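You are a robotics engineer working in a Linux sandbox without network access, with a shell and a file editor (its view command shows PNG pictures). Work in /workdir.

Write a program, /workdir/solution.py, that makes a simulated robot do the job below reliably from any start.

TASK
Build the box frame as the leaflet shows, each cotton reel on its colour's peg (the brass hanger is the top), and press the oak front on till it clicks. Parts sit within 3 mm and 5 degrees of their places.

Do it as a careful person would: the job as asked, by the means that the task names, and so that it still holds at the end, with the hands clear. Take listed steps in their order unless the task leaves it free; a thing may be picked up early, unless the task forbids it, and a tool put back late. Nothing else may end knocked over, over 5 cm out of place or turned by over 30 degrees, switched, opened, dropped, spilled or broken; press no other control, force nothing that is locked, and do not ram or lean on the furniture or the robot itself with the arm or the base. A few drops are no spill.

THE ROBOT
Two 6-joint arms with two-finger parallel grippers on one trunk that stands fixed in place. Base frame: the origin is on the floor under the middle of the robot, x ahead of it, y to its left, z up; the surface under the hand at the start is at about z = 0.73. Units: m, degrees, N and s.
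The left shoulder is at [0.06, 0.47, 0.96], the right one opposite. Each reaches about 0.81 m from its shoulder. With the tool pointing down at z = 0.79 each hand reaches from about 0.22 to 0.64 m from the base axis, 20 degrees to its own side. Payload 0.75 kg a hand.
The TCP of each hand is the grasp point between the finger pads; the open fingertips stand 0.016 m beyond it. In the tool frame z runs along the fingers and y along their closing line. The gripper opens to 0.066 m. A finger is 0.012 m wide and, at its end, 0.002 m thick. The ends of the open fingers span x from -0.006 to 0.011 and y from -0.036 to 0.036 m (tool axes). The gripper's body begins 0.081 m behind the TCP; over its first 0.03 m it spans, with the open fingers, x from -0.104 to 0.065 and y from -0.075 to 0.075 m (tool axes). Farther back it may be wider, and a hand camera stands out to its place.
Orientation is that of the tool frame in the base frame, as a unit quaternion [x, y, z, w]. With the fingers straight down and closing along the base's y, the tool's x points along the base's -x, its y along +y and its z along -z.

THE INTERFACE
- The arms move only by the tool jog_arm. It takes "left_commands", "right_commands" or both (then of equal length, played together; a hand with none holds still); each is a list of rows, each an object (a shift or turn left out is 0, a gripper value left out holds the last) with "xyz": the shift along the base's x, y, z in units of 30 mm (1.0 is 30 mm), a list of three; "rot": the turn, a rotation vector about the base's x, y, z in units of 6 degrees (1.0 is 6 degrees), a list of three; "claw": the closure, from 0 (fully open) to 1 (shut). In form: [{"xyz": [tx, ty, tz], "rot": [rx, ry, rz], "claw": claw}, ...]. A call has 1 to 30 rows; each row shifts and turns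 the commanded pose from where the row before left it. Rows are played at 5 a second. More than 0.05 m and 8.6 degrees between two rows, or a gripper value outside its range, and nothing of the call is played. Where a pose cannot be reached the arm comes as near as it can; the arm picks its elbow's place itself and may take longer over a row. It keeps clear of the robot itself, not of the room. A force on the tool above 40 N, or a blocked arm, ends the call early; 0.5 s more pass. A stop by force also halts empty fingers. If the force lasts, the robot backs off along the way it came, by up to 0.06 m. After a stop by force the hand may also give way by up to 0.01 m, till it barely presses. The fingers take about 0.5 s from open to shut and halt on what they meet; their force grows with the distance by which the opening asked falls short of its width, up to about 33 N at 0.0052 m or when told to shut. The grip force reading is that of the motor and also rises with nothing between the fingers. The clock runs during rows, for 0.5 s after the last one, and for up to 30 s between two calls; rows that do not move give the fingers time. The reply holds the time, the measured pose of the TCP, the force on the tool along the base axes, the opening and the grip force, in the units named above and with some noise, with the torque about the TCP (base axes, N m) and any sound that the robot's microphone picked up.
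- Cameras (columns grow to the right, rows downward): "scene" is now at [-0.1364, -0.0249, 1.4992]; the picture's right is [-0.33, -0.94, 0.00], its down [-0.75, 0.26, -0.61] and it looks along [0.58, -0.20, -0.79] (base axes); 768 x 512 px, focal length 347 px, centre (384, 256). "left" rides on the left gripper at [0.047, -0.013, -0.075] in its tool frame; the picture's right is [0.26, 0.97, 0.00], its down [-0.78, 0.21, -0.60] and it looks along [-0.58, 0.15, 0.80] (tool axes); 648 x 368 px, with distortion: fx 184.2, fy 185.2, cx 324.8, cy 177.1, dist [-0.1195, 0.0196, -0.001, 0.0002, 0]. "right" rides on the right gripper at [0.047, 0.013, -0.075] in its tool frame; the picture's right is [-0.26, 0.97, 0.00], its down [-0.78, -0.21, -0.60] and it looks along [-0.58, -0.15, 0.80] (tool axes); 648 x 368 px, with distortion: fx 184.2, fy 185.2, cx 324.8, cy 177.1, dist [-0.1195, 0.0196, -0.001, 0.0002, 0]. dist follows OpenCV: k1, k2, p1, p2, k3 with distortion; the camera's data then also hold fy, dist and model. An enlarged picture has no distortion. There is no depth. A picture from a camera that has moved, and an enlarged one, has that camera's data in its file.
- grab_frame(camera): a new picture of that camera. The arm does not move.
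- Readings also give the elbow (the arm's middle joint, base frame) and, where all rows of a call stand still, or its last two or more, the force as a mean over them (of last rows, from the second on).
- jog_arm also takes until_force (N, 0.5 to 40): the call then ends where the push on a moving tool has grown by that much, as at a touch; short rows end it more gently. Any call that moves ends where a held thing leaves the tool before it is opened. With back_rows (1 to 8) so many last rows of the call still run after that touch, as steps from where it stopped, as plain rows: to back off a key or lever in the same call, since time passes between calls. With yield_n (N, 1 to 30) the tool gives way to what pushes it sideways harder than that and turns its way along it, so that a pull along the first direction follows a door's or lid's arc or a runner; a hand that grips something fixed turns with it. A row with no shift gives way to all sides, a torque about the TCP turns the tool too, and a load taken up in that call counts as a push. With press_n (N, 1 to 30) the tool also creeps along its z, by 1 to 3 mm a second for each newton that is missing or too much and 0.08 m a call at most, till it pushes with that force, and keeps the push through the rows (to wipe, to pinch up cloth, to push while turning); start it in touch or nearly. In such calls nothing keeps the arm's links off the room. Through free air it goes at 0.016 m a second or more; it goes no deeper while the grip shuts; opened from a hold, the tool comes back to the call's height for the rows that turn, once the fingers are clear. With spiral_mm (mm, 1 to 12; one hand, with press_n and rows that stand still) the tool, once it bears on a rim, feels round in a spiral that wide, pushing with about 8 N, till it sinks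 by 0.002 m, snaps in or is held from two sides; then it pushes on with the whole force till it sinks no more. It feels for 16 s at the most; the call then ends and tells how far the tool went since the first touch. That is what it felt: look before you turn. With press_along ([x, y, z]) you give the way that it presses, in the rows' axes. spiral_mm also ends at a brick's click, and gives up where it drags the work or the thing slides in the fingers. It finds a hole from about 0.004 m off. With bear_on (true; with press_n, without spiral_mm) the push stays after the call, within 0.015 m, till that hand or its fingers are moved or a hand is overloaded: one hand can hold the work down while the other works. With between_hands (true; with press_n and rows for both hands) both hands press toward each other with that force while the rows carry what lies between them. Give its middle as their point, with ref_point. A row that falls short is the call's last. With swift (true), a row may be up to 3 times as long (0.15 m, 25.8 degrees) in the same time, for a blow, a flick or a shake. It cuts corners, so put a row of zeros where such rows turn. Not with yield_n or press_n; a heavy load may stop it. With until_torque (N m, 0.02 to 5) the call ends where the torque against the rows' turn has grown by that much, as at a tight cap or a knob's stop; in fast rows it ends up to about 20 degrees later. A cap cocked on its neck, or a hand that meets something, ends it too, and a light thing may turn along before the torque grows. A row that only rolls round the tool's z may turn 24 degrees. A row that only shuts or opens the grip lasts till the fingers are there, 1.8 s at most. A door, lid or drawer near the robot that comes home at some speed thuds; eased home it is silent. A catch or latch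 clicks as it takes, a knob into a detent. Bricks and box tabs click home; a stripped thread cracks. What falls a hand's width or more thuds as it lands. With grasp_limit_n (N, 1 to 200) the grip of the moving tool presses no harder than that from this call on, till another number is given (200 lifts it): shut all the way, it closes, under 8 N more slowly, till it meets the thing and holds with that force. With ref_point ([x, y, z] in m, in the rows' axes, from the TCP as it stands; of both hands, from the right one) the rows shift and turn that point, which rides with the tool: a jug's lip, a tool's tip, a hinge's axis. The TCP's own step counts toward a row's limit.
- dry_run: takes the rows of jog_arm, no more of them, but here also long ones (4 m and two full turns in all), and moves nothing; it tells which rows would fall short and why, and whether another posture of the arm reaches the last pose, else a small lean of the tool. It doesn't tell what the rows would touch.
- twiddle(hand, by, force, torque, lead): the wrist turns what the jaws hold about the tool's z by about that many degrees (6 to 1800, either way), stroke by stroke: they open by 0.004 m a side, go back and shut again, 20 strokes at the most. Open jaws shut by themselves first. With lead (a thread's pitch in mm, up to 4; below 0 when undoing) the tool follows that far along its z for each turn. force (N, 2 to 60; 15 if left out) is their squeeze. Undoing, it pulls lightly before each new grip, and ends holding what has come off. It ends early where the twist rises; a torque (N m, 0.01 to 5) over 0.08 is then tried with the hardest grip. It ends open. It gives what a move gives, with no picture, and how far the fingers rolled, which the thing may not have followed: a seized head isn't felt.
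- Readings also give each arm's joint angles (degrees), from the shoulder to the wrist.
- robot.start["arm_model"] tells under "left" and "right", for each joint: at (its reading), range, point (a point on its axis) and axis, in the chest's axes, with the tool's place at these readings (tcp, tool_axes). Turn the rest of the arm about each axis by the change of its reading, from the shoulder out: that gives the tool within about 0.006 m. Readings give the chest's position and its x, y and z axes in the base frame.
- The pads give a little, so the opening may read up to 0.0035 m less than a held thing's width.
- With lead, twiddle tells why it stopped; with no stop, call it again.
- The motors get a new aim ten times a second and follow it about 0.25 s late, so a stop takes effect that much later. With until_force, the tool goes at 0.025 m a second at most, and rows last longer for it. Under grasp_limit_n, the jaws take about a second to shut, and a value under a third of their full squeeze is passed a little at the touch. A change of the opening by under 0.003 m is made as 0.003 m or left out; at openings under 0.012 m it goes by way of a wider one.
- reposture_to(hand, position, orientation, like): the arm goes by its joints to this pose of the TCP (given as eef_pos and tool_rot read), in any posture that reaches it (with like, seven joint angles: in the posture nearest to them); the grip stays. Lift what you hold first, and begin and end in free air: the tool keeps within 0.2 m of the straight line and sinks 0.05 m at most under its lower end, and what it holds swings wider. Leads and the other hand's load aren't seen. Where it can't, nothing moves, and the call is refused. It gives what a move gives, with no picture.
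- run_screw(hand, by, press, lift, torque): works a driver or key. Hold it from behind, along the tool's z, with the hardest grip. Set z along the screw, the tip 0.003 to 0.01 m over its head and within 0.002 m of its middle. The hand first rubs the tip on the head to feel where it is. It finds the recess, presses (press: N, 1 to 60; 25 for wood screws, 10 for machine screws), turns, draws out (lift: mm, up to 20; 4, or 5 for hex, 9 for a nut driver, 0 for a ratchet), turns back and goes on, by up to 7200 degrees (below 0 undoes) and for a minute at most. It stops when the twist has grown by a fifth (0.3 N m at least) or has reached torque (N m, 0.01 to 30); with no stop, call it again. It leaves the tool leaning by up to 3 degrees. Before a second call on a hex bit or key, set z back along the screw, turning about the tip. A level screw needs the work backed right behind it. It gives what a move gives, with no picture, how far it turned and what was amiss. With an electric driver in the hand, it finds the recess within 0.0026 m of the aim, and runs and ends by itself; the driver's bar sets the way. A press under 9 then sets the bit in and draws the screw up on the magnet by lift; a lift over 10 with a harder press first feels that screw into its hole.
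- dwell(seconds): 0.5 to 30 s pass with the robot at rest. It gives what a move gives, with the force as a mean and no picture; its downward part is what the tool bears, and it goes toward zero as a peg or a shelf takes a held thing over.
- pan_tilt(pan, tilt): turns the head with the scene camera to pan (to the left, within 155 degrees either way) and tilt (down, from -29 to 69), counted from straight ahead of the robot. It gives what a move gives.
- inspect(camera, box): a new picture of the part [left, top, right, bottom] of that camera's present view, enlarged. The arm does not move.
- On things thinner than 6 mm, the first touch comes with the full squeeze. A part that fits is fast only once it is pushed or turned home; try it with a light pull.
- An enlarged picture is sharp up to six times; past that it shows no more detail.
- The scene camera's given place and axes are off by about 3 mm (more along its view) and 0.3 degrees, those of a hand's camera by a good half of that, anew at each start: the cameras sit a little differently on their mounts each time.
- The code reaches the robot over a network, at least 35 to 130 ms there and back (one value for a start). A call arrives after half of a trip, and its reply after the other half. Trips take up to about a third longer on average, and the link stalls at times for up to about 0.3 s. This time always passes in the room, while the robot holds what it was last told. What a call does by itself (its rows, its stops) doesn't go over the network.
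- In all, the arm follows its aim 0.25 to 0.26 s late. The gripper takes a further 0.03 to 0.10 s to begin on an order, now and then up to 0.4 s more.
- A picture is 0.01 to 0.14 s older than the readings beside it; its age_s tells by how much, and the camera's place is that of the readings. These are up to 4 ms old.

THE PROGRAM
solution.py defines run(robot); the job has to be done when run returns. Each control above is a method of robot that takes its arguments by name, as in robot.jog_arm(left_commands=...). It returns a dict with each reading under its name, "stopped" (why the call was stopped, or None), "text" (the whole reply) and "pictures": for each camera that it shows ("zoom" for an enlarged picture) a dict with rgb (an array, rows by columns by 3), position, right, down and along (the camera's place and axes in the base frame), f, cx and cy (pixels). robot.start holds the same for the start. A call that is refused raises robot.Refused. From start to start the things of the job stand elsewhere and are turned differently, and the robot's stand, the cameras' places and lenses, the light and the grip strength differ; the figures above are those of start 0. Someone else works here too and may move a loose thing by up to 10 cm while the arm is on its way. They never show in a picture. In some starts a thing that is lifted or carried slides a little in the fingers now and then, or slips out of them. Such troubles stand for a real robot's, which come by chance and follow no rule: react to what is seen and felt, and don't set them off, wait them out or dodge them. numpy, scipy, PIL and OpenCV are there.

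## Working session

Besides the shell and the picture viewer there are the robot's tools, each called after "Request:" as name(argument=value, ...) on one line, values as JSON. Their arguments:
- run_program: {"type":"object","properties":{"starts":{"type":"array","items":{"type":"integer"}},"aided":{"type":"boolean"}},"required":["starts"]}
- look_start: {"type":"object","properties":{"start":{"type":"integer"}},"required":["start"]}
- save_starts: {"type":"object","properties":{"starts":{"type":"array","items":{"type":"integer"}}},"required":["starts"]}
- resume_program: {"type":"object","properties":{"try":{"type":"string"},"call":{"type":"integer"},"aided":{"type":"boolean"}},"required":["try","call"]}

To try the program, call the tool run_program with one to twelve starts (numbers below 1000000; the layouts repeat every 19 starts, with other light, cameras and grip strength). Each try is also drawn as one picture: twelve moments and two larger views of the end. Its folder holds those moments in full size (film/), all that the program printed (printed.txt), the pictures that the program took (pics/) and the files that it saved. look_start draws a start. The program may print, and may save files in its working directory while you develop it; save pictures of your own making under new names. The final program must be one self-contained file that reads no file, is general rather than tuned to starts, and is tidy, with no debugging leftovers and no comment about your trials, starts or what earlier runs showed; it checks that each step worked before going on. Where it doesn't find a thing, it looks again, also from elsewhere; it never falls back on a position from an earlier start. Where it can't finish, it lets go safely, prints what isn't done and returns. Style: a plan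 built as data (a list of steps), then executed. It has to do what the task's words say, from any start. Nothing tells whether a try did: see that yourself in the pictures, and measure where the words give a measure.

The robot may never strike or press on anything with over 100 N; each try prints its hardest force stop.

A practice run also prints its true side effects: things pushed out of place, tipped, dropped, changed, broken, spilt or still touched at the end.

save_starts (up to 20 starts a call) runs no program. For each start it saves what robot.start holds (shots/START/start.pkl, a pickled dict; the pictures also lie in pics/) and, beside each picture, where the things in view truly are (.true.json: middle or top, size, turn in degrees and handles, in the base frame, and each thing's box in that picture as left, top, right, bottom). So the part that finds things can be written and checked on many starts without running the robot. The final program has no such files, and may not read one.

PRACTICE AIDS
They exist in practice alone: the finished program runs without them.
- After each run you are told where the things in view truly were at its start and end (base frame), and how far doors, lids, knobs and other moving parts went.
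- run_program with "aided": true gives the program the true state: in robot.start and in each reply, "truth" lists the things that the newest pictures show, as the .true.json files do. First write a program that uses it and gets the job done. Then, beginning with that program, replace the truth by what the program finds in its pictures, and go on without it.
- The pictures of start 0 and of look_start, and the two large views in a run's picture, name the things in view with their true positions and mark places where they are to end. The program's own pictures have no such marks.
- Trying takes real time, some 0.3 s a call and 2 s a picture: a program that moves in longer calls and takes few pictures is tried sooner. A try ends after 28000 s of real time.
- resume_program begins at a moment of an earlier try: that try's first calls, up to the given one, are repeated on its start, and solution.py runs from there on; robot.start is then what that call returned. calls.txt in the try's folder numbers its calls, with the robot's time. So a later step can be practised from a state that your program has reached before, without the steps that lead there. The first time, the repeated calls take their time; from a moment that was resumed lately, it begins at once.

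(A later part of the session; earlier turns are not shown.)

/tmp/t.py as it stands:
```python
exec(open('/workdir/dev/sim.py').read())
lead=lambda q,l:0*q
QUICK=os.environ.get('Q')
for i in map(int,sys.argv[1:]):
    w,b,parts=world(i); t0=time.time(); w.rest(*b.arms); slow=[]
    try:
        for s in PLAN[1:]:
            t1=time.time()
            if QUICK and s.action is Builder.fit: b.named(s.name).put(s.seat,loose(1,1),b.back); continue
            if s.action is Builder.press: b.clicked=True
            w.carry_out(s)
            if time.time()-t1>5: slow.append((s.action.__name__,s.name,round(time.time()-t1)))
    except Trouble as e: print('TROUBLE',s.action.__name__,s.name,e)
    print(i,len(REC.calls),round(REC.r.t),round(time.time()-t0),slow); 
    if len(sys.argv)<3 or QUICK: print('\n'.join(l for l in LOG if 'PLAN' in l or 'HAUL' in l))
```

```bash
cd /workdir && cat dev/j_planner.py dev/k_worker.py
```

```text
# ---------------------------------------------------------------- choosing grasps and routes

Hold = namedtuple("Hold", "cost arm grasp choice")        # choice: the index of the pose that the thing has then
REACH_IN, SQUEEZE_IN, LET_GO = 14 * MM, 7 * MM, 6 * MM    # how much wider than a thing the fingers open
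MEETING_POINTS = [(0.36, 0.0, 0.93), (0.33, -0.09, 0.95), (0.33, 0.09, 0.95), (0.43, 0.0, 0.95)]


def strain(q):
    """What it costs to work in a posture: a stretched arm or a straight or twisted wrist is unsteady."""
    q = q / DEG
    return (max(0, 55 - q[2]) / 13) ** 2 + (max(0, 40 - q[4], q[4] - 108) / 15) ** 2 + (q[3] / 70) ** 2 \
        + (max(0, abs(q[5]) - 140) / 15) ** 2 + (max(0, q[1] - 62) / 4) ** 2


class Planner:
    def __init__(self, bench):
        self.bench, self.rng = bench, np.random.default_rng(0)

    def clutter(self, *but):
        """All that stands on the table."""
        things = [t for t in self.bench.things if t.known and t not in but and t.carrier not in self.bench.arms]
        return [(t.kind.hull, t.T) for t in things]

    def obstacles(self, *but):
        return self.clutter(*but) + [(TABLE_TOP, np.eye(4)), (TRUNK, np.eye(4))]

    def outfit(self, arm, posture=None):
        """The hand, the forearm and what the hand holds."""
        bodies = arm.bodies(posture)[:2]
        return bodies + [(t.kind.hull, bodies[0][1] @ t.local) for t in self.bench.load(arm)]

    def room(self, arm, posture, scene):
        return min(clearance(apply(T, body.probes), scene) for body, T in self.outfit(arm, posture))

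    def route(self, arm, goal):
        """Postures that lead to the goal, well clear of everything."""
        other, start, rng = self.bench.other(arm), arm.posture, np.random.default_rng(0)
        scene = self.obstacles() + self.outfit(other) + other.bodies()[2:]
        ends = [(q, self.room(arm, q, scene)) for q in (start, goal)]

        def is_clear(path, margin):
            samples = [a + (b - a) * share for a, b in zip(path, path[1:])
                       for share in np.linspace(1, 0, 2 + int(norm(b - a) / (3 * DEG)))[:-1]]
            return all(self.room(arm, q, scene) > min(margin, *(gap - 2 * MM + 0.03 * norm(q - end) for end, gap in ends))
                       for q in rng.permutation(samples))

        def raised(q, height):
            slopes = jacobian(arm.side, q) * np.repeat([1, 0.15], 3)[:, None]
            return q + np.linalg.solve(slopes.T @ slopes + 1e-4 * np.eye(6), slopes[2] * height)

        for attempt in range(400):
            height = (0, 0.03, 0.06, 0.1, 0.15)[attempt % 5]
            a, b = raised(start, height), raised(goal, height)
            swerve = rng.normal(size=6) * [1, 0.6, 1, 0.3, 0.6, 0.3] * min(attempt // 5 * 2, 25) * DEG
            shares = np.sort(rng.random((2, 6)), 0) if attempt >= 5 else ()
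            path = [start, a, *(a + (b - a) * share + swerve for share in shares), b, goal]
            if all(arm.suits(q, 0) for q in path[1:-1]) or attempt == 0:
                if is_clear(path, 0.025 if attempt < 200 else 0.012):
                    return path[1:] if attempt else [goal]
        raise Trouble(f"no free way for the {arm.side} arm")

    def stance(self, arm, tool, width, scene):
        """What it costs to have the tool at a pose; infinite where it can't be."""
        posture = arm.posture_for(tool)
        if posture is None or arm.posture_for(shift(z=0.05) @ tool) is None:
            return np.inf
        probes = hand_body(round(width / MM)).probes
        near = probes[:, 2] > -34 * MM
        body = clearance(apply(tool, probes[~near]), scene)
        tips = clearance(apply(tool, probes[near]), scene) if body > 7 * MM else 0
        if tips < 0.5 * MM:
            return np.inf
        return strain(posture) + (max(0, 6 - tips / MM) / 3) ** 2 + (max(0, 25 - body / MM) / 9) ** 2

    def holds(self, arm, thing, poses, spare, grasps=None):
        """The ways, cheapest first, in which an arm can hold a thing that lies at one of the poses."""
        scene, costs, found = self.obstacles(thing), {}, []
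        for g in grasps or thing.kind.grasps:
            tools, options = np.array(poses) @ g.tool, [(np.inf, 0)]
            for choice in np.flatnonzero(tools[:, 2, 2] < -0.5):
                key = (tools[choice].round(3) + 0.0).tobytes()
                if key not in costs:
                    costs[key] = self.stance(arm, tools[choice], g.width + spare, scene)
                options.append((costs[key], choice))
            cost, choice = min(options)
            if cost < np.inf:
                found.append(Hold(cost, arm, g, choice))
        return sorted(found, key=lambda hold: hold.cost + hold.grasp.cost)

    def spots(self, thing, rest):
        """Some poses, new ones each time, in which a thing that rests this way has room around it on the table."""
        scene, free = self.clutter(thing), []
        for y, heading in itertools.product(np.arange(-0.55, 0.36, 0.04), headings(30)):
            edge = self.bench.brink - apply(heading @ rest, thing.kind.hull.corners)[:, 0].min()
            row = [shift(edge + x, y) @ heading @ rest for x in (0.09, 0.05, 0.13, 0.01)]
            rooms = [clearance(apply(T, thing.kind.hull.probes), scene, 0.06) for T in row]
            if max(rooms) > 0.025:
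                free.append(row[np.argmax(rooms)])
        count = 50 if rest[2, 2] > 0.5 else 12
        return [T @ twin for T in self.rng.permutation(free)[:count] for twin in thing.kind.twins]

    def escort(self, arm, thing, poses, grasps):
        """The cheapest hold with which an arm can take a thing and go along with it through all the poses."""
        scenes = [self.obstacles(thing)] + [self.obstacles(thing, *self.bench.load(thing))] * len(poses)
        best = Hold(np.inf, arm, None, 0)
        for g in sorted(grasps, key=lambda g: g.cost):
            cost = g.cost
            for T, scene in zip([thing.T, *poses[::-1]], scenes):
                if cost < best.cost:
                    cost = max(cost, g.cost + self.stance(arm, T @ g.tool, g.width + REACH_IN, scene))
            best = Hold(cost, arm, g, 0) if cost < best.cost else best
        return best

    def haul(self, thing, goals, grasps):
        """A hold, and a free path along which it slides a thing over the table to one of the goals."""
        scene, rng, ways = self.clutter(thing, *self.bench.load(thing)), np.random.default_rng(0), []

        def gap(T):
            return clearance(apply(T, thing.kind.hull.probes) + 3 * MM * UP, scene)

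        margin = min(12 * MM, gap(thing.T) - MM)
        goals = [goal for goal in goals if gap(goal) > margin]
        for attempt, goal in itertools.product(range(600), goals):
            step = step_between(thing.T, goal)
            swerve = rng.normal(size=6) * [1, 1, 0, 0, 0, 0] * min(attempt, 50) * MM
            stops = [nudged(thing.T, step * share + swerve) for share in np.sort(rng.random((2, 6)), 0) if attempt]
            path = between(thing.T, *stops, goal)
            if all(gap(T) > margin for T in rng.permutation(path)):
                holds = [self.escort(arm, thing, path, grasps) for arm in self.bench.arms]
                ways += [(hold.cost + len(path) / 5, hold, path) for hold in holds if hold.grasp]
            if ways and attempt > 10 * min(way[1].cost for way in ways) and goal is goals[-1] or len(ways) > 20:
                break
        if not ways:
            raise Awkward(f"there is no room to slide the {thing.name}")
        return min(ways, key=lambda way: way[0])[1:]

    def meeting(self, thing, give, take):
        """The cheapest (cost, pose of the thing) for passing it from one hold to another."""
        scene, options = self.obstacles(thing), []
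        roll = turn(x=-np.arctan2(give.grasp.tool[1, 2], -give.grasp.tool[2, 2]) / 2)
        for point, heading, pitch in itertools.product(MEETING_POINTS, headings(20), (0, -20, 20)):
            T = shift(*point) @ heading @ turn(y=pitch * DEG) @ roll
            postures = [hold.arm.posture_for(T @ hold.grasp.tool @ shift(z=z)) for z in (0, -0.05) for hold in (give, take)]
            if all(q is not None for q in postures):
                options.append((sum(map(strain, postures)) / 2 + abs(pitch) / 50, T, postures))
        for cost, T, postures in sorted(options, key=lambda option: option[0])[:8]:
            giver = self.outfit(give.arm, postures[0])[:2]
            if (min(self.room(hold.arm, q, scene) for hold, q in zip((give, take), postures)) > 0.025
                    and clearance(apply(T, thing.kind.hull.probes), scene) > 0.025
                    and self.room(take.arm, postures[1], giver[1:]) > 0.025):
                return cost, T
        return np.inf, None

    def pairs(self, gives, takes):
        """Pairs of holds, cheapest first, in which the two hands keep apart."""
        ways = unit(np.array([way for way in itertools.product((-6, -3, 0, 3, 6), (-3, 0, 3), range(-4, 5)) if any(way)]))

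        def reaches(holds, ways):
            corners = hand_body(30).corners
            corners = np.vstack([corners, corners - 0.04 * UP])
            return np.float32([(apply(hold.grasp.tool, corners) @ ways.T).max(0) for hold in holds])

        taken = reaches(takes, -ways)
        gaps = np.array([-(given + taken).min(1) for given in reaches(gives, ways)]) / MM
        costs = np.add.outer([h.cost + 0.7 * h.grasp.cost for h in gives], [h.cost + h.grasp.cost for h in takes])
        costs = np.where(gaps > 12, costs + (np.maximum(0, 30 - gaps) / 12) ** 2, np.inf)
        order = zip(*np.unravel_index(np.argsort(costs, axis=None)[:3000], costs.shape))
        return [(costs[i, j], gives[i], takes[j]) for i, j in order if costs[i, j] < np.inf]

    def transfer(self, thing, seats):
        """The cheapest way to bring a thing to one of the seats: (first hold, meeting pose or None, last hold)."""
        arms, picks, places = self.bench.arms, {}, {}
        for arm in arms:
            if thing.carrier is arm:
                picks[arm] = [Hold(0, arm, Grasp(inv(thing.local), arm.width, 0), 0)]
                places[arm] = self.holds(arm, thing, seats, LET_GO, [picks[arm][0].grasp])
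            else:
                picks[arm] = [] if thing.carrier in arms else (self.holds(arm, thing, [thing.T], REACH_IN)
                                                               or self.holds(arm, thing, [thing.T], SQUEEZE_IN))
                places[arm] = self.holds(arm, thing, seats, LET_GO)
        ways = [(np.inf, None)]
        for arm in arms:
            ends = {id(hold.grasp): hold for hold in places[arm]}
            ways += [(pick.cost + pick.grasp.cost + ends[id(pick.grasp)].cost, pick, None, ends[id(pick.grasp)])
                     for pick in picks[arm] if id(pick.grasp) in ends]
        for giver, taker in (arms, arms[::-1]):
            pairs = self.pairs(picks[giver], places[taker]) if picks[giver] and places[taker] else []
            for cost, give, take in pairs[:8] + pairs[8:400:20] + pairs[400::200]:
                if cost + 3 < min(way[0] for way in ways):
                    more, T = self.meeting(thing, give, take)
                    ways.append((cost + 2.5 + more, give, T, take))
        cost, *way = min(ways, key=lambda way: way[0])
        if cost == np.inf:
            raise Awkward(f"no grasp brings the {thing.name} to its place")
        return way


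# ---------------------------------------------------------------- looking and handling

def pointing_down(point, heading=0.0, tilt=0.0):
    return pose(point, (0, 0, heading)) @ turn(x=tilt) @ turn(y=np.pi)


# An idle hand waits where its camera sees the work from the side.
REST = {"left": pointing_down((0.4, 0.3, 1.02), tilt=-38 * DEG), "right": pointing_down((0.4, -0.4, 1.02), tilt=38 * DEG)}


def misfit(thing, T):
    """How far the worst corner of a thing is from where a pose would have it; a reel's spin doesn't count."""
    corners = thing.kind.hull.corners * ([0, 0, 1] if thing.is_reel else 1)
    return norm(apply(thing.T, corners) - apply(T, corners)).max()


class Handler:
    """The skills that the steps of the job are made of."""

    def __init__(self, robot):
        self.bench = Bench(robot)
        self.planner = Planner(self.bench)

    def travel(self, arm, T, opening=None):
        end = arm.reach(T)
        start = arm.run_up(end)
        arm.follow([*self.planner.route(arm, start), *np.linspace(start, end, 3)], opening=opening)

    def is_resting(self, arm):
        return arm.is_at(REST[arm.side], 0.03)

    def rest(self, *arms):
        for arm in arms:
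            if not self.is_resting(arm):
                self.travel(arm, REST[arm.side])

    def view(self, camera, middle, width):
        for arm in self.bench.arms:
            arm.drift()
        close = norm(camera.T[:3, 3] - middle) < 0.33
        return View(camera.enlarge(HAND_VIEW) if close else camera.enlarge_at(middle, width), camera)

    def view_of(self, camera, *things):
        corners = np.vstack([apply(thing.T, thing.kind.hull.corners) for thing in things])
        middle = (corners.min(0) + corners.max(0)) / 2
        return self.view(camera, middle, 2 * norm(corners - middle).max() + 0.1)

    def look(self, camera, *things, fingers=False):
        """Take a picture and learn from it; tells for each thing whether it was seen about where it should be."""
        view = self.view_of(camera, *things)
        if fingers:
            self.bench.observe_fingers(camera.carrier, view)
        return [self.bench.observe(thing, view) for thing in things]

    def look_round(self, arm, *things):
        """The same with three pictures: from the head, the idle hand and the working one."""
        bench = self.bench
        views = [self.view_of(camera, *things) for camera in (bench.head, bench.other(arm).camera, arm.camera)]
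        return [bench.observe(thing, *views) for thing in things]

    def glance(self, point):
        """Make sure that none of the loose things around a point has been moved."""
        bench = self.bench
        view = self.view(bench.head, point, 0.65)
        for thing in bench.load(None):
            if thing.watched and clearance(point[None], [(thing.kind.hull, thing.T)], 0.2) < 0.16:
                if bench.observe(thing, view) is False:
                    raise Lost(thing)

    def outlooks(self):
        """Bring the hands to rest, then one of them over each part of the table in turn; yields its camera."""
        bench = self.bench
        self.rest(*bench.arms)
        for arm in bench.arms:
            if not bench.load(arm) and arm.width < 0.9 * FULL_OPENING:
                arm.grip(FULL_OPENING)
        yield bench.right.camera
        for arm, y in zip((bench.right, bench.right, bench.left), CHART_MIDDLES):
            self.rest(bench.other(arm))
            self.travel(arm, pointing_down((0.33, y, 1.06)) @ turn(y=10 * DEG))
            yield arm.camera

    def seek(self, things, hints=()):
        """Find things that stand on the table, or at one of the poses given as hints."""
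        for hand in self.outlooks():
            for camera in (self.bench.head, hand):
                charts = [self.bench.chart(camera, 0.47, y) for y in CHART_MIDDLES]
                for thing in things:
                    if not thing.known:
                        self.bench.find(thing, charts, hints)
                if all(thing.known for thing in things):
                    return
        raise Lost(next(thing for thing in things if not thing.known))

    def seek_fallen(self, thing, hints):
        """Find a small part that may lie any way, beginning where it was last."""
        bench = self.bench
        places = [thing.T[:2, 3]] + [(0.45, y) for y in sorted(CHART_MIDDLES, key=lambda y: abs(y - thing.T[1, 3]))]
        for _ in self.outlooks():
            for x, y in places:
                cameras = (bench.head, bench.left.camera, bench.right.camera)
                bench.find_fallen(thing, [bench.chart(camera, x, y, 0.7) for camera in cameras], hints)
                if thing.known:
                    return
        raise Lost(thing)

    def approach(self, arm, thing, g):
        """Bring the open fingers round a thing: from above, or along the fingers if the other hand holds it."""
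        bench = self.bench
        held = thing.carrier in bench.arms
        holder = [thing.carrier] if thing.carrier and not held else []

        def goal(distance):
            tool = thing.T @ g.tool
            return tool @ shift(*distance * (-UP if held else unit(tool[2, :3] * [1, 0, 1])))

        hand = apply(goal(0), hand_body(round((g.width + REACH_IN) / MM)).probes)
        cramped = not held and clearance(hand, self.planner.clutter(thing)) < 0.5 * MM
        self.travel(arm, goal(0.05), g.width + (SQUEEZE_IN if cramped else REACH_IN))
        if not held:
            self.glance(goal(0)[:3, 3])
        for within in (2 * MM, 1.2 * MM):
            seen = self.look(arm.camera, *holder, thing, fingers=True)
            if not seen[-1]:
                from_afar, = self.look(bench.head, thing)
                if not (held or from_afar or from_afar is None and seen[0]):
                    raise Lost(thing if seen[0] else [*holder, thing][0])
            arm.settle(goal(0.025), within)
        arm.slide(goal(0), 0.006)
        if not held and arm.T[2, 3] > goal(5 * MM)[2, 3]:
            raise Trouble(f"something is in the fingers' way at the {thing.name}")
        if not arm.is_at(goal(0), 1.5 * MM) or arm.T[2, 3] > goal(1.5 * MM)[2, 3]:
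            arm.slide(goal(0), 0.003)

    def seize(self, arm, thing, g):
        self.approach(arm, thing, g)
        arm.grip(0)
        if not max(g.width - 4.5 * MM, EMPTY) < arm.width < g.width + 3 * MM:
            raise Trouble(f"the fingers missed the {thing.name}") if thing.carrier in self.bench.arms else Lost(thing)

    def take(self, arm, thing, g):
        """Seize a thing. It then rides in this hand, centred and squared by the fingers."""
        self.seize(arm, thing, g)
        thing.pass_to(arm)
        local = thing.local
        if thing.is_reel and abs(g.tool[2, 1]) < 0.5:
            across = unit(np.cross(local[:3, 2], np.cross([0, 1, 0], local[:3, 2])))
        else:
            across = local[:3, :3] @ g.tool[:3, 1]
        tip = shift(*FINGERTIP - 6 * MM * UP)
        local = tip @ pose(turn=np.cross(across, [0, 1, 0])) @ inv(tip) @ local
        thing.local = shift(y=-local[1, 3]) @ local
        axes = self.bench.grip_axes(thing)
        rows = np.zeros((6, len(self.bench.belief.spread)))
        rows[:, thing.slot] = axes @ np.diag([1, 0, 1, 0, 1, 0]) @ np.linalg.inv(axes)
        self.bench.belief.recast(thing.slot, rows, axes @ loose((0.7, 0.25, 0.7), (1.5, 1.0, 0.3)))

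    def hand_over(self, thing, T, hold):
        giver = thing.carrier
        self.rest(hold.arm)
        self.travel(giver, T @ inv(thing.local))
        self.look_round(giver, thing)
        if misfit(thing, T) > 12 * MM:
            giver.slide(T @ inv(thing.local))
            self.look_round(giver, thing)
        self.take(hold.arm, thing, hold.grasp)
        giver.grip(giver.width + 20 * MM)
        giver.slide(giver.T @ shift(z=-0.05))
        self.rest(giver)

    def fetch(self, thing, goals):
        """Get a thing into a hand that can bring it to one of the goals; returns which goal that is."""
        first, meeting, last = self.planner.transfer(thing, goals)
        if thing.carrier is not first.arm:
            self.rest(self.bench.other(first.arm))
            self.take(first.arm, thing, first.grasp)
            first.arm.slide(shift(z=0.055) @ first.arm.T, 0.007)
        if meeting is not None:
            self.hand_over(thing, meeting, last)
        return last.choice

    def lower(self, arm, goal):
        """Go straight down to a pose in short steps. Returns the height that is left when something stops it."""
        lag = 0
        while True:
            gap = arm.T[2, 3] - goal[2, 3]
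            if gap < -0.5 * MM or lag > (2 * MM if gap < 0.8 * MM else 7 * MM):
                return gap
            step = min(9 * MM - lag, gap + 3 * MM)
            arm.slide(shift(z=-step) @ arm.T, 3 * MM)
            lag = max(0, lag + step - (gap - arm.T[2, 3] + goal[2, 3]) - 0.3 * MM)

    def let_go(self, arm, thing):
        """Open as wide as there is room for, and rise."""
        scene = self.planner.obstacles(thing)

        def room(spare):
            return min(spare / 2, clearance(apply(arm.T, hand_body(round((arm.width + spare) / MM)).probes), scene) + MM)

        thing.pass_to(None)
        arm.grip(max(arm.width + max(np.arange(6, 21, 2) * MM, key=room), 12.5 * MM))
        arm.slide(shift(z=0.06) @ arm.T, 0.007)

    def set_down(self, thing):
        """Put a thing on a free spot of the table, upright if the hands can do that."""
        for rest in [thing.kind.rests[0], *thing.kind.makeshifts]:
            spots = self.planner.spots(thing, rest)
            with contextlib.suppress(Awkward):
                spot = spots[self.fetch(thing, spots)]
                break
        else:
            raise Trouble(f"the {thing.name} can be put nowhere")
        arm = thing.carrier
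        self.travel(arm, shift(z=0.04) @ spot @ inv(thing.local))
        self.look_round(arm, thing)
        arm.slide(shift(z=0.015) @ spot @ inv(thing.local))
        self.lower(arm, spot @ inv(thing.local))
        self.let_go(arm, thing)

    def insert(self, thing, seat, entry):
        """Put a held thing into its seat on the back; entry is the height over the seat where it first fits in."""
        back, arm = self.bench.back, thing.carrier

        def goal(height):
            return back.T @ shift(z=height) @ seat @ inv(thing.local)

        self.travel(arm, goal(max(entry + 0.02, 0.045)))
        if not self.look_round(arm, back, thing)[0]:
            raise Lost(back)
        for _ in range(4):
            arm.settle(goal(entry + 5 * MM), 2 * MM)
            self.look_round(arm, back, thing)
            arm.settle(goal(entry + 4 * MM))
            left = self.lower(arm, goal(0))
            back.blur(flat(1, 0.4, back.T))
            if left < 4 * MM:
                return self.let_go(arm, thing)
            arm.slide(shift(z=0.02) @ arm.T, 0.007)
            thing.blur(self.bench.doubt(thing) / 3)
        raise Awkward(f"the {thing.name} does not go in")

    def confirm(self, arm, thing, seat):
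        """See that a thing sits in its seat; from then on it counts as a part of the back."""
        back = self.bench.back
        thing.put(seat, loose(0.6, 0.5), back)
        thing.pass_to(None)
        if not self.look_round(arm, back, thing)[1]:
            raise Lost(thing)
        sunk = min(0, (thing.T - back.T @ seat)[2, 3])
        if misfit(thing, shift(z=sunk) @ back.T @ seat) > 4 * MM:
            raise Trouble(f"the {thing.name} sits badly")
        thing.put(seat, loose(0.4, 0.3), back)

    def tow(self, thing, hold, path, *landmarks):
        """Lead a seized thing, which still bears on what is under it, along a path and see where it has got to."""
        arm, tip = hold.arm, shift(*FINGERTIP)
        meant = hold.grasp.tool @ tip
        grip = nudged(meant, step_between(meant, inv(thing.T) @ arm.T @ tip) * [1, 1, 0, 0, 0, 1]) @ inv(tip)
        try:
            arm.follow([arm.reach(T @ grip) for T in path], 0.008)
        finally:
            lag, T = min((((arm.T - T @ grip)[:3, 3], T) for T in [thing.T, *path]), key=lambda item: norm(item[0]))
            thing.local = shift(*lag[:2]) @ T
            thing.blur(self.bench.doubt(thing) * 0.6)
        for camera in (self.bench.head, self.bench.other(arm).camera):
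            self.look(camera, *landmarks, thing)

    def shove(self, thing, goals, grasps, within=10 * MM):
        """Slide a thing over the table to one of the goals."""
        for _ in range(4):
            if min(misfit(thing, goal) for goal in goals) < within:
                return
            hold, path = self.planner.haul(thing, goals, grasps)
            self.rest(self.bench.other(hold.arm))
            self.seize(hold.arm, thing, hold.grasp)
            for first in range(1, len(path), 4):
                self.tow(thing, hold, path[first:first + 4])
            if misfit(thing, path[-1]) > 0.4 * within:
                self.tow(thing, hold, path[-1:])
            self.let_go(hold.arm, thing)
            if not self.look(self.bench.head, thing)[0]:
                raise Lost(thing)
        raise Trouble(f"the {thing.name} does not slide where it should")
```

```bash
cd /workdir && cat dev/l_builder.py dev/m_plan.py dev/x_dev.py dev/x_main.py dev/x_drop.py dev/x_inject.py
```

```text
# ---------------------------------------------------------------- the steps of the job

BOARD_TOP, STRIP_TOP, DRAW_HEIGHT = 10 * MM, 53 * MM, 63 * MM
COVERING_PLACES = [(x, y) for y in (-0.165, -0.18, -0.145, -0.2, -0.12, -0.22) for x in (0.42, 0.4, 0.38)]
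RIM_SPOTS = [(110, y) for y in (-95, -48, 0, 48)] + [(x, 95) for x in (110, 55, 0, -55)]
ATTEMPTS = 8


class Ramp:
    """The poses of the front while it is drawn onto the box from the right, its leading edge raised.

    Its rim gives the fingers too little hold to carry it level, so its trailing edge stays down.
    """

    def __init__(self, back):
        self.axes = max(headings(90), key=lambda A: (back.T @ A)[1, 0])
        self.length = 2 * np.abs(self.axes[:3, 0]) @ FRONT.body.high

    def at(self, way, height):
        """In the back's frame, with this way still to go and the leading edge at this height."""
        rise = np.clip(BOARD_TOP - way * height / self.length, 0, min(BOARD_TOP, height))
        slope = np.arcsin((height - rise) / self.length)
        return self.axes @ pose((-self.length / 2 - way, 0, rise), (0, -slope, 0)) @ shift(self.length / 2) @ inv(self.axes)

    def progress(self, T):
        """The way and the height of a pose in the back's frame."""
        trailing, leading = apply(inv(self.axes) @ T @ self.axes, [[-self.length / 2, 0, 0], [self.length / 2, 0, 0]])
        return -self.length / 2 - trailing[0], leading[2]

    def rests(self):
        """How the front may come to lie if it is let go on its way."""
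        return [self.at(way, height) for way in np.arange(0, self.length, 8 * MM) for height in (14 * MM, STRIP_TOP)
                if height == STRIP_TOP or not 10 * MM < way < self.length - 25 * MM]


class Builder(Handler):
    def __init__(self, robot, plan):
        super().__init__(robot)
        self.troubles = (Trouble, robot.Refused)
        self.seats = {self.bench.add(step.name, step.kind): step.seat for step in plan if step.kind}
        self.parts = list(self.seats)

    def carry_out(self, step):
        """Do a step; after a mishap, put things right and take it up again."""
        trouble = None
        for _ in range(ATTEMPTS):
            try:
                if trouble:
                    self.recover(trouble)
                step.action(self, self.bench.named(step.name), step)
                break
            except self.troubles as error:
                trouble = error
        else:
            raise trouble
        for thing in [self.bench.back, self.bench.rack, *self.parts]:
            thing.watched = True

    def free_hands(self):
        """Note what has slipped out of the hands, and take them off the work."""
        bench = self.bench
        for arm in sorted(bench.arms, key=lambda arm: len(bench.load(arm))):
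            for thing in bench.load(arm):
                arm.grip(0)
                if arm.width < EMPTY:
                    thing.pass_to(None)
                    thing.known = False
            if not self.is_resting(arm):
                if not bench.load(arm):
                    arm.grip(arm.width + 10 * MM)
                low = arm.T[2, 3] < TABLE + 0.14 or bench.load(arm)
                clear = shift(z=0.06) @ arm.T if low else arm.T @ shift(z=-0.05)
                if arm.posture_for(clear, 0) is not None:
                    arm.slide(clear, 0.007)
                self.rest(arm)

    def recover(self, trouble):
        bench = self.bench
        self.free_hands()
        if isinstance(trouble, Lost):
            trouble.thing.known = trouble.thing.watched = False
        for thing in [bench.back, bench.rack, *self.parts]:
            if thing.known or not thing.placed:
                continue
            if thing.kind is FRONT:
                self.seek([thing], [thing.T] + [bench.back.T @ T for T in Ramp(bench.back).rests()])
            elif thing in self.parts:
                self.seek_fallen(thing, [bench.back.T @ self.seats[thing]])
            else:
                self.seek([thing], [thing.T])

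    def give_up(self):
        """Put down whatever is held, and take the hands away."""
        for _ in range(3):
            with contextlib.suppress(*self.troubles):
                self.free_hands()
                for arm in self.bench.arms:
                    for thing in self.bench.load(arm):
                        self.set_down(thing)
                return self.rest(*self.bench.arms)

    def survey(self, *_):
        bench = self.bench
        self.rest(*bench.arms)
        bench.aim_head()
        bench.find_wall(bench.chart(bench.head, 0.47, CHART_MIDDLES[0]))
        strips = [part for part in self.parts if any(part.kind is kind for kind in STRIPS)]
        for strip, y in zip(strips, RACK_SLOTS):
            strip.put(shift(0, y * MM, 6 * MM + strip.kind.body.high[2]), loose((2, 0.4, 0.2), (0.5, 0.1, 0.3)), bench.rack)
        self.seek([bench.back, bench.rack, *self.parts[::-1]])
        bench.brink = min(part.T[0, 3] for part in self.parts if part.is_reel)
        self.rest(*bench.arms)
        bench.find(bench.leaflet, [bench.chart(bench.head, 0.75, y, 1.3) for y in CHART_MIDDLES])

    def gauge(self, *_):
        """Learn each arm's errors by looking at a big thing from a few sides."""
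        bench = self.bench
        for arm, thing in ((bench.left, bench.rack), (bench.right, bench.back)):
            self.rest(bench.other(arm))
            toward = (thing.T[:3, 3] - SHOULDER[arm.side]) * [1, 1, 0]
            point = thing.T[:3, 3] - unit(toward) * max(0.04, norm(toward) - 0.5) + 0.15 * UP
            for turned in (0, -60, 60):
                self.travel(arm, pointing_down(point, np.arctan2(toward[1], toward[0]) + turned * DEG))
                if self.look(bench.head, thing) == [False]:
                    raise Lost(thing)
                self.look(arm.camera, thing, fingers=True)

    def fit(self, thing, step):
        seats = [step.seat @ twin for twin in thing.kind.twins]
        try:
            seat = seats[self.fetch(thing, [self.bench.back.T @ seat for seat in seats])]
            arm = thing.carrier
            self.insert(thing, seat, step.entry)
        except Awkward:
            self.set_down(thing)
            raise Lost(thing) from None
        self.confirm(arm, thing, seat)

    def handles(self, *names):
        """Grasps of the back by parts that are seated on it."""
        return [g._replace(tool=part.local @ g.tool) for part in map(self.bench.named, names)
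                for g in part.kind.grasps if g.cost < 1]

    def pull_in(self, back, _):
        """If there is room, slide the back by its middle reel to where both hands reach all over it."""
        x, y = back.T[:2, 3]
        if x > 0.44 or not -0.2 < y < 0:
            goals = [on_table(0.41, np.clip(y, -0.16, -0.04) + aside, yaw_of(back.T)) for aside in np.linspace(-0.06, 0.06, 7)]
            with contextlib.suppress(Awkward):
                self.shove(back, goals, self.handles("blue reel"), 0.025)

    def line_up(self, front, _):
        """Slide the front and the box until they lie side by side where the right hand works best."""
        back = self.bench.back
        ramp, scene = Ramp(back), self.planner.clutter(back, *self.parts)
        beside = ramp.at(ramp.length + 0.045, 0)
        both = np.vstack([BACK.hull.probes, apply(beside, FRONT.hull.probes)])
        place = max((on_table(x, y, yaw_of(back.T)) for x, y in COVERING_PLACES),
                    key=lambda T: clearance(apply(T, both), scene, 0.015))
        moves = [(front, [place @ beside @ twin for twin in FRONT.twins], FRONT.grasps),
                 (back, [place], self.handles("left short divider", "right short divider"))]
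        for move in moves if back.T[1, 3] > place[1, 3] else moves[::-1]:
            self.shove(*move)

    def draw_on(self, front, _):
        """Draw the front over the box in short strokes, since it creeps out of the fingers, and lower it."""
        back, arm = self.bench.back, self.bench.right
        ramp, self.bench.clicked = Ramp(back), False
        self.rest(self.bench.left)
        if front.T[:3, 0] @ back.T[:3, 0] < 0:
            front.put(front.T @ turn(z=np.pi), self.bench.doubt(front))
        handles = [g for g in FRONT.grasps if g.tool[:3, 3] @ ramp.axes[:3, 0] > 0.07]

        def tow(*stops):
            self.tow(front, hold, between(*[back.T @ ramp.at(*stop) for stop in stops]), back)

        for _ in range(8):
            for thing, seen in zip((back, front), self.look_round(arm, back, front)):
                if not seen:
                    raise Lost(thing)
            way, height = ramp.progress(inv(back.T) @ front.T)
            if misfit(front, back.T @ shift(z=BOARD_TOP + 2.5 * MM)) < 4.5 * MM:
                return
            stops = ((way, DRAW_HEIGHT), (0, DRAW_HEIGHT), (0, BOARD_TOP))
            hold = self.planner.escort(arm, front, [back.T @ ramp.at(*stop) for stop in stops], handles)
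            if not hold.grasp:
                raise Trouble(f"the hand cannot draw the {front.name} all the way")
            self.seize(arm, front, hold.grasp)
            if way > ramp.length + 0.036:
                way = ramp.length + 0.033
                tow((way, 0))
            tow((way, max(height, 0)), (way, DRAW_HEIGHT))
            end = max(way - 0.09, 0.065) if way > 0.08 else -2 * MM
            if end < 0 and misfit(front, back.T @ ramp.at(way, DRAW_HEIGHT)) > 1.5 * MM:
                tow((way - 4 * MM, DRAW_HEIGHT))
            tow(((way + end) / 2, DRAW_HEIGHT))
            tow((end, DRAW_HEIGHT))
            for height in [STRIP_TOP] if end > 0 else [40 * MM, 25 * MM, BOARD_TOP]:
                tow((max(end, -MM), height))
            self.let_go(arm, front)
        raise Trouble(f"the {front.name} does not drop over the rim of the back")

    def press(self, front, _):
        """Press on opposite spots of the oak rim with both hands, harder and harder, till it clicks."""
        bench = self.bench

        def hold(arm, x, y):
            tips = [grasp((x, y, 54), heading, lean, 0, (lean / 12) ** 2)
                    for heading in range(0, 360, 15) for lean in range(-40, 41, 8)]
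            return [*self.planner.holds(arm, front, [front.T], 0, tips), Hold(np.inf, arm, tips[0], 0)][0]

        holds = min(([hold(arm, x, y), hold(bench.other(arm), -x, -y)] for x, y in RIM_SPOTS for arm in bench.arms),
                    key=lambda pair: sum(h.cost + h.grasp.cost for h in pair))
        goals = {}
        for _, arm, g, _ in sorted(holds, key=lambda h: h.arm is bench.left):
            self.travel(arm, shift(z=0.03) @ front.T @ g.tool, 0)
            for height in (12 * MM, 4 * MM):
                self.look(arm.camera, front)
                arm.settle(shift(z=height) @ front.T @ g.tool, 1.5 * MM)
            goals[arm] = front.T @ g.tool
        unloaded = {arm: (arm.aim, arm.push) for arm in bench.arms}
        for _ in range(30):
            arm = min(bench.arms, key=lambda arm: arm.push - unloaded[arm][1])
            if bench.clicked or arm.push - unloaded[arm][1] > 20:
                break
            arm.slide(shift(z=arm.T[2, 3] - goals[arm][2, 3] - 3 * MM) @ goals[arm], 2 * MM)
        for arm in bench.arms:
            arm.send(np.linspace(arm.aim, unloaded[arm][0], 5))
        for arm in bench.arms:
            arm.slide(shift(z=0.05) @ arm.T)
        if not bench.clicked:
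            self.draw_on(front, None)
            raise Trouble(f"the {front.name} does not click")

    def check(self, front, step):
        self.rest(*self.bench.arms)
        self.confirm(self.bench.right, front, step.seat)


# ---------------------------------------------------------------- the plan, as the leaflet has it

Step = namedtuple("Step", "action name kind seat entry", defaults=(None, None, None))


def seat_at(x, y, z, heading=0):
    """A place in the back's frame (mm, degrees)."""
    return pose(np.array([x, y, z]) * MM, (0, 0, heading * DEG))


PLAN = [
    Step(Builder.survey, "table"),
    Step(Builder.gauge, "arms"),
    *[Step(Builder.fit, f"{colour} reel", reel_kind(colour), seat_at(x, y, 34), 18 * MM)
      for colour, (x, y) in zip(REEL_COLOURS, PEGS)],
    Step(Builder.pull_in, "back"),
    Step(Builder.fit, "top lining", LONG_LINING, seat_at(0, 84, 31), 10 * MM),
    Step(Builder.fit, "bottom lining", LONG_LINING, seat_at(0, -84, 31), 10 * MM),
    Step(Builder.fit, "left lining", SHORT_LINING, seat_at(-99, 0, 31, 90), 42 * MM),
    Step(Builder.fit, "right lining", SHORT_LINING, seat_at(99, 0, 31, 90), 42 * MM),
    Step(Builder.fit, "upper long divider", LONG_DIVIDER, seat_at(0, 27.5, 36), 32 * MM),
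    Step(Builder.fit, "lower long divider", LONG_DIVIDER, seat_at(0, -27.5, 36), 32 * MM),
    Step(Builder.fit, "left short divider", SHORT_DIVIDER, seat_at(-32.5, 0, 36, 90), 32 * MM),
    Step(Builder.fit, "right short divider", SHORT_DIVIDER, seat_at(32.5, 0, 36, 90), 32 * MM),
    Step(Builder.line_up, "oak front", FRONT),
    Step(Builder.draw_on, "oak front"),
    Step(Builder.press, "oak front"),
    Step(Builder.check, "oak front", seat=seat_at(0, 0, 10)),
]


def run(robot):
    builder = Builder(robot, PLAN)
    for done, step in enumerate(PLAN):
        try:
            builder.carry_out(step)
        except builder.troubles as trouble:
            builder.give_up()
            undone = [f"{step.action.__name__.replace('_', ' ')} the {step.name}" for step in PLAN[done:]]
            print(f"Stopped: {trouble}. Not done: {', '.join(undone)}.")
            return
    print("The box frame is built, and its front has clicked home.")


# ================= development only
import pickle,time,os,traceback
np.set_printoptions(precision=1,suppress=True,linewidth=220)
U=np.array([1e3]*3+[1/DEG]*3)
LOG=[]; DRAW=True; DBG=[]
def log(*a): LOG.append(f'[{len(REC.calls)}] '+' '.join(str(x) for x in a))
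class Rec:
    def __init__(s,robot): s.r=robot; s.start=robot.start; s.Refused=robot.Refused; s.calls=[]; s.truth=robot.start.get('truth')
    def __getattr__(s,name):
        def f(**kw):
            r=getattr(s.r,name)(**kw); s.calls.append((name,kw,{**r,'pictures':{k:{a:b for a,b in p.items() if a!='rgb'} for k,p in r['pictures'].items()}}))
            s.truth=r.get('truth') or s.truth
            for l in r['text'].split('\n'):
                if not l.startswith(('t:','left_','right_','chest','head','left j','right j','stops so')) and name=='jog_arm': log('  >',l[:200])
            return r
        return f
    def save(s):
        pickle.dump((s.start,s.calls),open('rec.pkl','wb')); open('log.txt','w').write('\n'.join(LOG)+'\n')
def overlay(view,fit):
    if not hasattr(view,'im'): view.im=np.clip(view.rgb,0,255).astype('u1')[...,::-1].copy()
    if hasattr(fit,'good') and len(fit.good)==len(fit.edges.at):
        for p,g in zip(np.rint(fit.edges.at).astype(int),fit.good): view.im[p[1],p[0]]=(0,255,0) if g else (255,0,255)
    os.makedirs('ov',exist_ok=True); cv2.imwrite(f'ov/{view.n:04d}.jpg',view.im,[1,92,cv2.IMWRITE_JPEG_SAMPLING_FACTOR,cv2.IMWRITE_JPEG_SAMPLING_FACTOR_444])
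_match=Bench.match
def match(self,view,frame,body,others,least):
    T=frame.T; fit=_match(self,view,frame,body,others,least)
    log('   fit',view.camera.name,getattr(frame,'name','fingers'),f'{fit.match:.2f} n{fit.count:.0f}',step_between(T,fit.T)*U,'*' if fit.passes(least) else '')
    if DRAW and frame not in view.__dict__.setdefault('drawn',[]): view.drawn.append(frame); overlay(view,fit)
    return fit
_observe=Bench.observe
def observe(self,thing,*views):
    L=thing.local; k=len(LOG); r=_observe(self,thing,*views); n=len(views); ls=LOG[k:]; del LOG[k:]
    short=lambda l:(lambda w:w[2][0]+[x for x in w if x[:2] in('0.','1.')][0][1:]+[x for x in w if x[0]=='n' and x[1:].isdigit()][0]+('' if w[-1]=='*' else '-'))(l.split())
    log('  obs',thing.name,r,'|'.join(' '.join(short(l) for l in ls[i:i+n]) for i in range(0,len(ls),n)),step_between(np.eye(4),inv(L)@thing.local)*U)
    return r
Bench.observe=observe
Bench.match=match
def dev(main):
    def run(robot):
        global REC
        REC=Rec(robot); t0=time.time()
        try: main(REC)
        except Exception as e:
            import traceback; print('EXC',type(e).__name__,str(e)[:160],' '.join(f'{x.name}:{x.lineno}' for x in traceback.extract_tb(e.__traceback__)[1:]))
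        finally: REC.save(); print('calls',len(REC.calls),'real',round(time.time()-t0),'cpu',round(time.process_time()))
    return run
def gs(h): 
    G=h.grasp.tool; return f"{h.arm.side} c{h.cost:.1f} tip{apply(G,FINGERTIP)*1e3} lean{np.arcsin(G[2,0])/DEG:.0f} cam{np.arctan2(G[1,0],G[0,0])/DEG:.0f}"
def wrap(cls,name,after=None,before=None):
    f=getattr(cls,name)
    def g(self,*a,**k):
        if before: before(self,*a,**k)
        r=f(self,*a,**k)
        if after: after(self,r,*a,**k)
        return r
    setattr(cls,name,g)
wrap(Planner,'transfer',lambda s,r,t,*a:log('PLAN',t.name,gs(r[0]),'|',None if r[1] is None else (r[1][:3,3]*1e3,round(yaw_of(r[1])/DEG)),'|',gs(r[2])))
wrap(View,'__init__',lambda s,*a:setattr(s,'n',getattr(REC.r,'k',0) if type(REC.r).__name__=='Loose' else len(REC.calls)))
wrap(Arm,'settle',lambda s,r,g,*a,**k:log('  settled',step_between(g,s.T)*U))
wrap(Arm,'grip',lambda s,r,o,**k:log('  grip',s.side,round(o*1e3,1),s.width))
wrap(Planner,'haul',lambda s,r,t,*a:log('HAUL',t.name,gs(r[0]),len(r[1]),step_between(r[1][0],r[1][-1])*U))
wrap(Handler,'tow',lambda s,r,t,h,path,*a:log('  TOW err',step_between(path[-1],t.T)*U,'slip',step_between(h.grasp.tool,inv(t.T)@h.arm.T)*U,'rel',step_between(np.eye(4),inv(s.bench.back.T)@t.T)*U,'back',s.bench.back.T[:2,3]*1e3))
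wrap(Bench,'find',lambda s,r,t,*a:log('FIND',t.name,t.known,step_between(np.eye(4),t.T)*U))
def lie(T): return np.r_[T[:3,3]*1e3,Rotation.from_matrix(T[:3,:3]).as_euler('xyz',degrees=True)]
_ff=Bench.find_fallen
def ff(s,t,*a):
    k=len(LOG); _ff(s,t,*a); del LOG[k:]; log('FALLEN',t.name,t.known,lie(t.T),[(x['centre'],x['yaw'],x['tilt']) for x in REC.truth or [] if norm(np.array(x['centre'])-t.T[:3,3])<.012])
Bench.find_fallen=ff
_misfit=misfit
def misfit(t,T):
    r=_misfit(t,T); who=traceback.extract_stack(limit=2)[0].name
    if who in('confirm','draw_on','hand_over'): log('  MISFIT',who,t.name,round(r*1e3,1),step_between(np.eye(4),inv(T)@t.T)*U)
    return r
wrap(Handler,'lower',lambda s,r,arm,g,*a:log('  LOWER',round(r*1e3,1),step_between(g,arm.T)*U,s.bench.reply[arm.side+'_force']))
def _names(G):
    d={'C:'+k:v for k,v in G.items() if isinstance(v,type) and v.__module__==G['Arm'].__module__}
    d.update({'K:'+k:v for k,v in G.items() if isinstance(v,(G['Kind'],G['Body']))}); d.update({'P:'+s.name:s.kind for s in G['PLAN'] if 'reel' in s.name}); return d
def dump_state(w,path,G=None):
    G=G or globals(); ids={id(v):k for k,v in _names(G).items()}; ids[id(w.bench.robot)]='robot'; ids[id(w.troubles)]='none'
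    class P(pickle.Pickler):
        def persistent_id(s,o): return 'none' if isinstance(o,np.ndarray) and o.ndim==3 and o.shape[0]>300 else ids.get(id(o))
    os.makedirs(os.path.dirname(path),exist_ok=True); P(open(path,'wb')).dump(w)
def load_state(robot,path):
    d=_names(globals()); d['robot']=robot; d['none']=None
    class Q(pickle.Unpickler):
        def persistent_load(s,k): return d[k]
    return Q(open(path,'rb')).load()
RESUME=None
_run=run
def before_step(s,step):
    s.index=[i for i,x in enumerate(FULL) if x is step][0]; log('STEP',s.index,step.action.__name__,step.name); dump_state(s,f'state/{len(REC.calls)}.pkl')
def before_recover(s,t):
    tb=traceback.extract_tb(t.__traceback__); m=f'TROUBLE step {s.index} {type(t).__name__} {str(t)[:90]} '+' '.join(x.name for x in tb[1:]); log(m); print(len(REC.calls),m)
    s.pending=(t.thing if isinstance(t,Lost) else None,); dump_state(s,f'state/{len(REC.calls)}t.pkl'); s.pending=None
FULL=list(PLAN); wrap(Builder,'carry_out',before=before_step); wrap(Builder,'recover',before=before_recover)
def main(robot):
    if RESUME:
        w=load_state(robot,RESUME); w.troubles=(Trouble,robot.Refused); del PLAN[:w.index]
        if getattr(w,'pending',None):
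            t=w.pending[0]; first=[Lost(t) if t else Trouble('resumed')]; act=PLAN[0].action
            def again(*a):
                if first: raise first.pop()
                act(*a)
            PLAN[0]=FULL[w.index]=PLAN[0]._replace(action=again)
        Builder.__new__=lambda *a:w; Builder.__init__=lambda *a:None
    _run(robot)
run=dev(main)
# practice only: let parts fall on purpose
DROP={'rows':None}
_send=Arm.send
def let_fall(arm):
    DROP['rows']=None; t=W.bench.load(arm)[0]; log('DROP',t.name,lie(t.T)); print(len(REC.calls),'DROP',t.name)
    _send(arm,[arm.aim]*6,arm.width+.008); raise Trouble('the held thing left the tool')
def send(s,aims,opening=None,**k):
    if DROP['rows'] is not None and opening is None and W.bench.load(s):
        if len(aims)>=DROP['rows']: _send(s,aims[:max(1,DROP['rows'])]); let_fall(s)
        DROP['rows']-=len(aims)
    _send(s,aims,opening,**k)
Arm.send=send
wrap(Handler,'lower',before=lambda s,arm,g:DROP['rows'] is not None and let_fall(arm))
def seed(robot): return np.random.default_rng(int(robot.start['pictures']['scene']['rgb'].sum())+SALT)
SALT=0
# practice only: drops at random steps, then the normal recovery
TODO=None
def arm_drop(s,step):
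    global W,TODO,RNG
    W=s; i=[k for k,x in enumerate(FULL) if x is step][0]
    if TODO is None:
        RNG=seed(REC); TODO=[] if RESUME else [int(RNG.integers(2,7)),int(RNG.integers(7,11)),int(RNG.integers(12,16)),int(RNG.integers(16,20))]
    DROP['rows']=int(RNG.integers(8,36 if i<11 else 50)) if i in TODO else None
wrap(Builder,'carry_out',before=arm_drop)
SALT=1
TOWS={'n':None}
def tow_drop(s,t,h,path,*a):
    if t.kind is FRONT and a:
        if TOWS['n'] is None: TOWS['n']=-1 if RESUME else int(RNG.integers(3,15))
        TOWS['n']-=1
        if TOWS['n']==0:
            log('DROP front'); print(len(REC.calls),'DROP front'); _send(h.arm,[h.arm.aim]*6,h.arm.width+.02); raise Trouble('the held thing left the tool')
wrap(Handler,'tow',before=tow_drop)
```

```bash
cd /workdir && (Q=1 timeout 560 python /tmp/t.py 0 1 2 3 4 5 6 7 8 9 > /tmp/k1.txt 2>&1 & Q=1 timeout 560 python /tmp/t.py 10 11 12 13 14 15 16 17 18 > /tmp/k2.txt 2>&1; wait); cat /tmp/k1.txt /tmp/k2.txt | cut -c1-150
```

```text
0 80 187 5 []
[9] HAUL oak front right c0.0 tip[-110.     0.    46.5] lean-0 cam90 6 [-71.9 -39.4   0.1  -0.   -0.    1.2]
[17] HAUL back right c0.3 tip[32.5  0.  34. ] lean10 cam-90 6 [ 74.9 -39.3  -0.1   0.   -0.    0. ]
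1 83 199 5 []
[9] HAUL oak front right c0.0 tip[110.    0.   46.5] lean-0 cam90 10 [-147.8  -58.7    0.    -0.    -0.     4.4]
[18] HAUL back right c0.3 tip[-32.5   0.   34. ] lean10 cam90 7 [ -14.7 -114.8   -0.     0.     0.    -0. ]
2 87 201 5 []
[9] HAUL back right c0.1 tip[ 0.5 -0.5 31. ] lean-8 cam135 5 [-62.8 -40.   -0.1   0.    0.   -0. ]
[16] HAUL oak front right c0.0 tip[110.    0.   46.5] lean-0 cam90 10 [-138.3  -72.7    0.1   -0.    -0.    -4.4]
[25] HAUL back right c0.3 tip[-32.5   0.   34. ] lean10 cam90 4 [ 10.  -51.5   0.    0.    0.    0. ]
3 89 206 5 []
[9] HAUL back right c0.2 tip[-1.2  0.7 31.2] lean-16 cam-30 6 [-99.4   0.   -0.    0.   -0.    0. ]
[17] HAUL oak front right c0.0 tip[110.    0.   46.5] lean-0 cam90 11 [-155.2  -79.7    0.1   -0.    -0.    -9.4]
[26] HAUL back right c0.3 tip[32.5  0.  34. ] lean10 cam-90 7 [  10.  -112.6    0.     0.     0.     0. ]
4 88 203 4 []
[9] HAUL back right c0.0 tip[-0.  0. 31.] lean-0 cam-45 3 [-39.5   0.    0.    0.    0.    0. ]
[16] HAUL oak front right c0.0 tip[110.    0.   46.5] lean-0 cam90 10 [-143.  -89.    0.    0.    0.    4.]
[25] HAUL back right c0.3 tip[32.5  0.  34. ] lean10 cam-90 6 [ 10.  -82.5   0.    0.    0.    0. ]
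5 81 191 4 []
[9] HAUL oak front right c0.0 tip[  0.  -95.   46.5] lean-0 cam-0 7 [-33.2 -93.7   0.1  -0.   -0.    1.4]
[18] HAUL back right c0.3 tip[32.5  0.  34. ] lean10 cam-90 6 [ -0.9 -95.1  -0.1  -0.   -0.   -0. ]
6 80 188 4 []
[9] HAUL oak front right c0.0 tip[110.    0.   46.5] lean-0 cam90 9 [ -58.9 -113.1    0.     0.     0.     6. ]
[17] HAUL back right c0.3 tip[32.5  0.  34. ] lean10 cam-90 7 [ -11.5 -101.     0.     0.     0.     0. ]
7 78 182 5 []
[9] HAUL oak front right c0.0 tip[110.    0.   46.5] lean-0 cam90 4 [ 9.  -9.8  0.   0.   0.  13. ]
[16] HAUL back right c0.3 tip[32.5  0.  34. ] lean10 cam-90 5 [ 48.2 -46.2   0.    0.    0.    0. ]
8 78 197 5 []
[9] HAUL back right c0.1 tip[-0.5 -0.5 31. ] lean-8 cam45 5 [-79.4   0.   -0.    0.   -0.   -0. ]
[16] HAUL oak front right c0.0 tip[-110.     0.    46.5] lean-0 cam90 14 [-70.8  -5.6   0.    0.   -0.   83.7]
[26] HAUL back right c0.3 tip[32.5  0.  34. ] lean10 cam90 5 [ 10.  -71.3   0.    0.    0.    0. ]
9 82 203 5 []
[9] HAUL back right c0.2 tip[-1.  -1.  31.2] lean-16 cam45 6 [-82.3   0.   -0.1  -0.    0.   -0. ]
[17] HAUL oak front right c0.0 tip[110.    0.   46.5] lean-0 cam90 18 [-140.5  -49.3    0.1   -0.    -0.   -82.1]
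[28] HAUL back right c0.3 tip[32.5  0.  34. ] lean10 cam90 7 [  10.  -116.5    0.     0.     0.     0. ]
10 80 188 5 []
[9] HAUL oak front right c0.0 tip[110.    0.   46.5] lean-0 cam90 9 [-106.9  -89.1    0.     0.     0.     3. ]
[17] HAUL back right c0.3 tip[32.5  0.  34. ] lean10 cam-90 6 [ 17.5 -97.7   0.    0.    0.    0. ]
11 81 202 5 []
[9] HAUL back right c0.0 tip[ 0.  0. 31.] lean-0 cam180 3 [-35.   0.   0.   0.   0.   0.]
[16] HAUL oak front right c0.0 tip[-110.     0.    46.5] lean-0 cam90 18 [-144.8  -75.6    0.     0.     0.    84. ]
[28] HAUL back right c0.3 tip[32.5  0.  34. ] lean10 cam90 7 [  10.  -110.5    0.     0.     0.     0. ]
12 80 198 5 []
[9] HAUL back right c0.1 tip[-0.5 -0.5 31. ] lean-8 cam45 5 [-70.8 -20.   -0.1  -0.    0.   -0. ]
[16] HAUL oak front right c0.0 tip[110.    0.   46.5] lean-0 cam90 15 [-106.   -17.8    0.1   -0.    -0.   -77.8]
[26] HAUL back right c0.3 tip[32.5  0.  34. ] lean10 cam90 6 [ 10.  -80.6   0.    0.    0.    0. ]
13 79 184 5 []
[9] HAUL oak front right c0.0 tip[  0.  -95.   46.5] lean-0 cam-0 5 [-74.  -16.9   0.1  -0.   -0.    0.5]
[17] HAUL back right c0.3 tip[32.5  0.  34. ] lean10 cam-90 3 [ -2.  -30.2  -0.1   0.    0.   -0. ]
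14 89 206 4 []
[9] HAUL back right c0.0 tip[ 0.  0. 31.] lean-0 cam-90 6 [-54.4  20.    0.    0.    0.    0. ]
[17] HAUL oak front right c0.0 tip[110.    0.   46.5] lean-0 cam90 7 [-15.9 -95.8   0.    0.    0.    8. ]
[26] HAUL back right c0.3 tip[-32.5   0.   34. ] lean10 cam90 7 [  10.  -108.5    0.     0.     0.     0. ]
15 82 199 4 []
[9] HAUL oak front right c0.0 tip[  0.  -95.   46.5] lean-0 cam-0 7 [-57.7 -69.4   0.1  -0.   -0.   -7.2]
[18] HAUL back right c0.3 tip[32.5  0.  34. ] lean10 cam-90 6 [-10.1 -87.6  -0.    0.    0.   -0. ]
16 80 186 4 []
[9] HAUL oak front right c0.0 tip[110.    0.   46.5] lean-0 cam90 6 [-17.4 -69.1   0.    0.    0.   11. ]
[17] HAUL back right c0.3 tip[32.5  0.  34. ] lean10 cam-90 6 [ 11.3 -81.7   0.    0.    0.    0. ]
17 87 205 5 []
[9] HAUL back right c0.0 tip[-0.  0. 31.] lean-0 cam-75 4 [-53.9 -20.9  -0.1   0.    0.   -0. ]
[16] HAUL back right c0.3 tip[32.5  0.  34. ] lean10 cam-90 3 [10. 35.  0.  0.  0.  0.]
[23] HAUL oak front right c0.0 tip[110.    0.   46.5] lean-0 cam90 9 [-142.4   34.4    0.1   -0.    -0.    -5.9]
18 73 183 4 []
[9] HAUL oak front right c0.0 tip[  0.  -95.   46.5] lean-0 cam-0 15 [-66.3 -50.9   0.    0.    0.   85. ]
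[20] HAUL back right c0.3 tip[32.5  0.  34. ] lean10 cam90 7 [  48.3 -107.5    0.     0.     0.     0. ]
```

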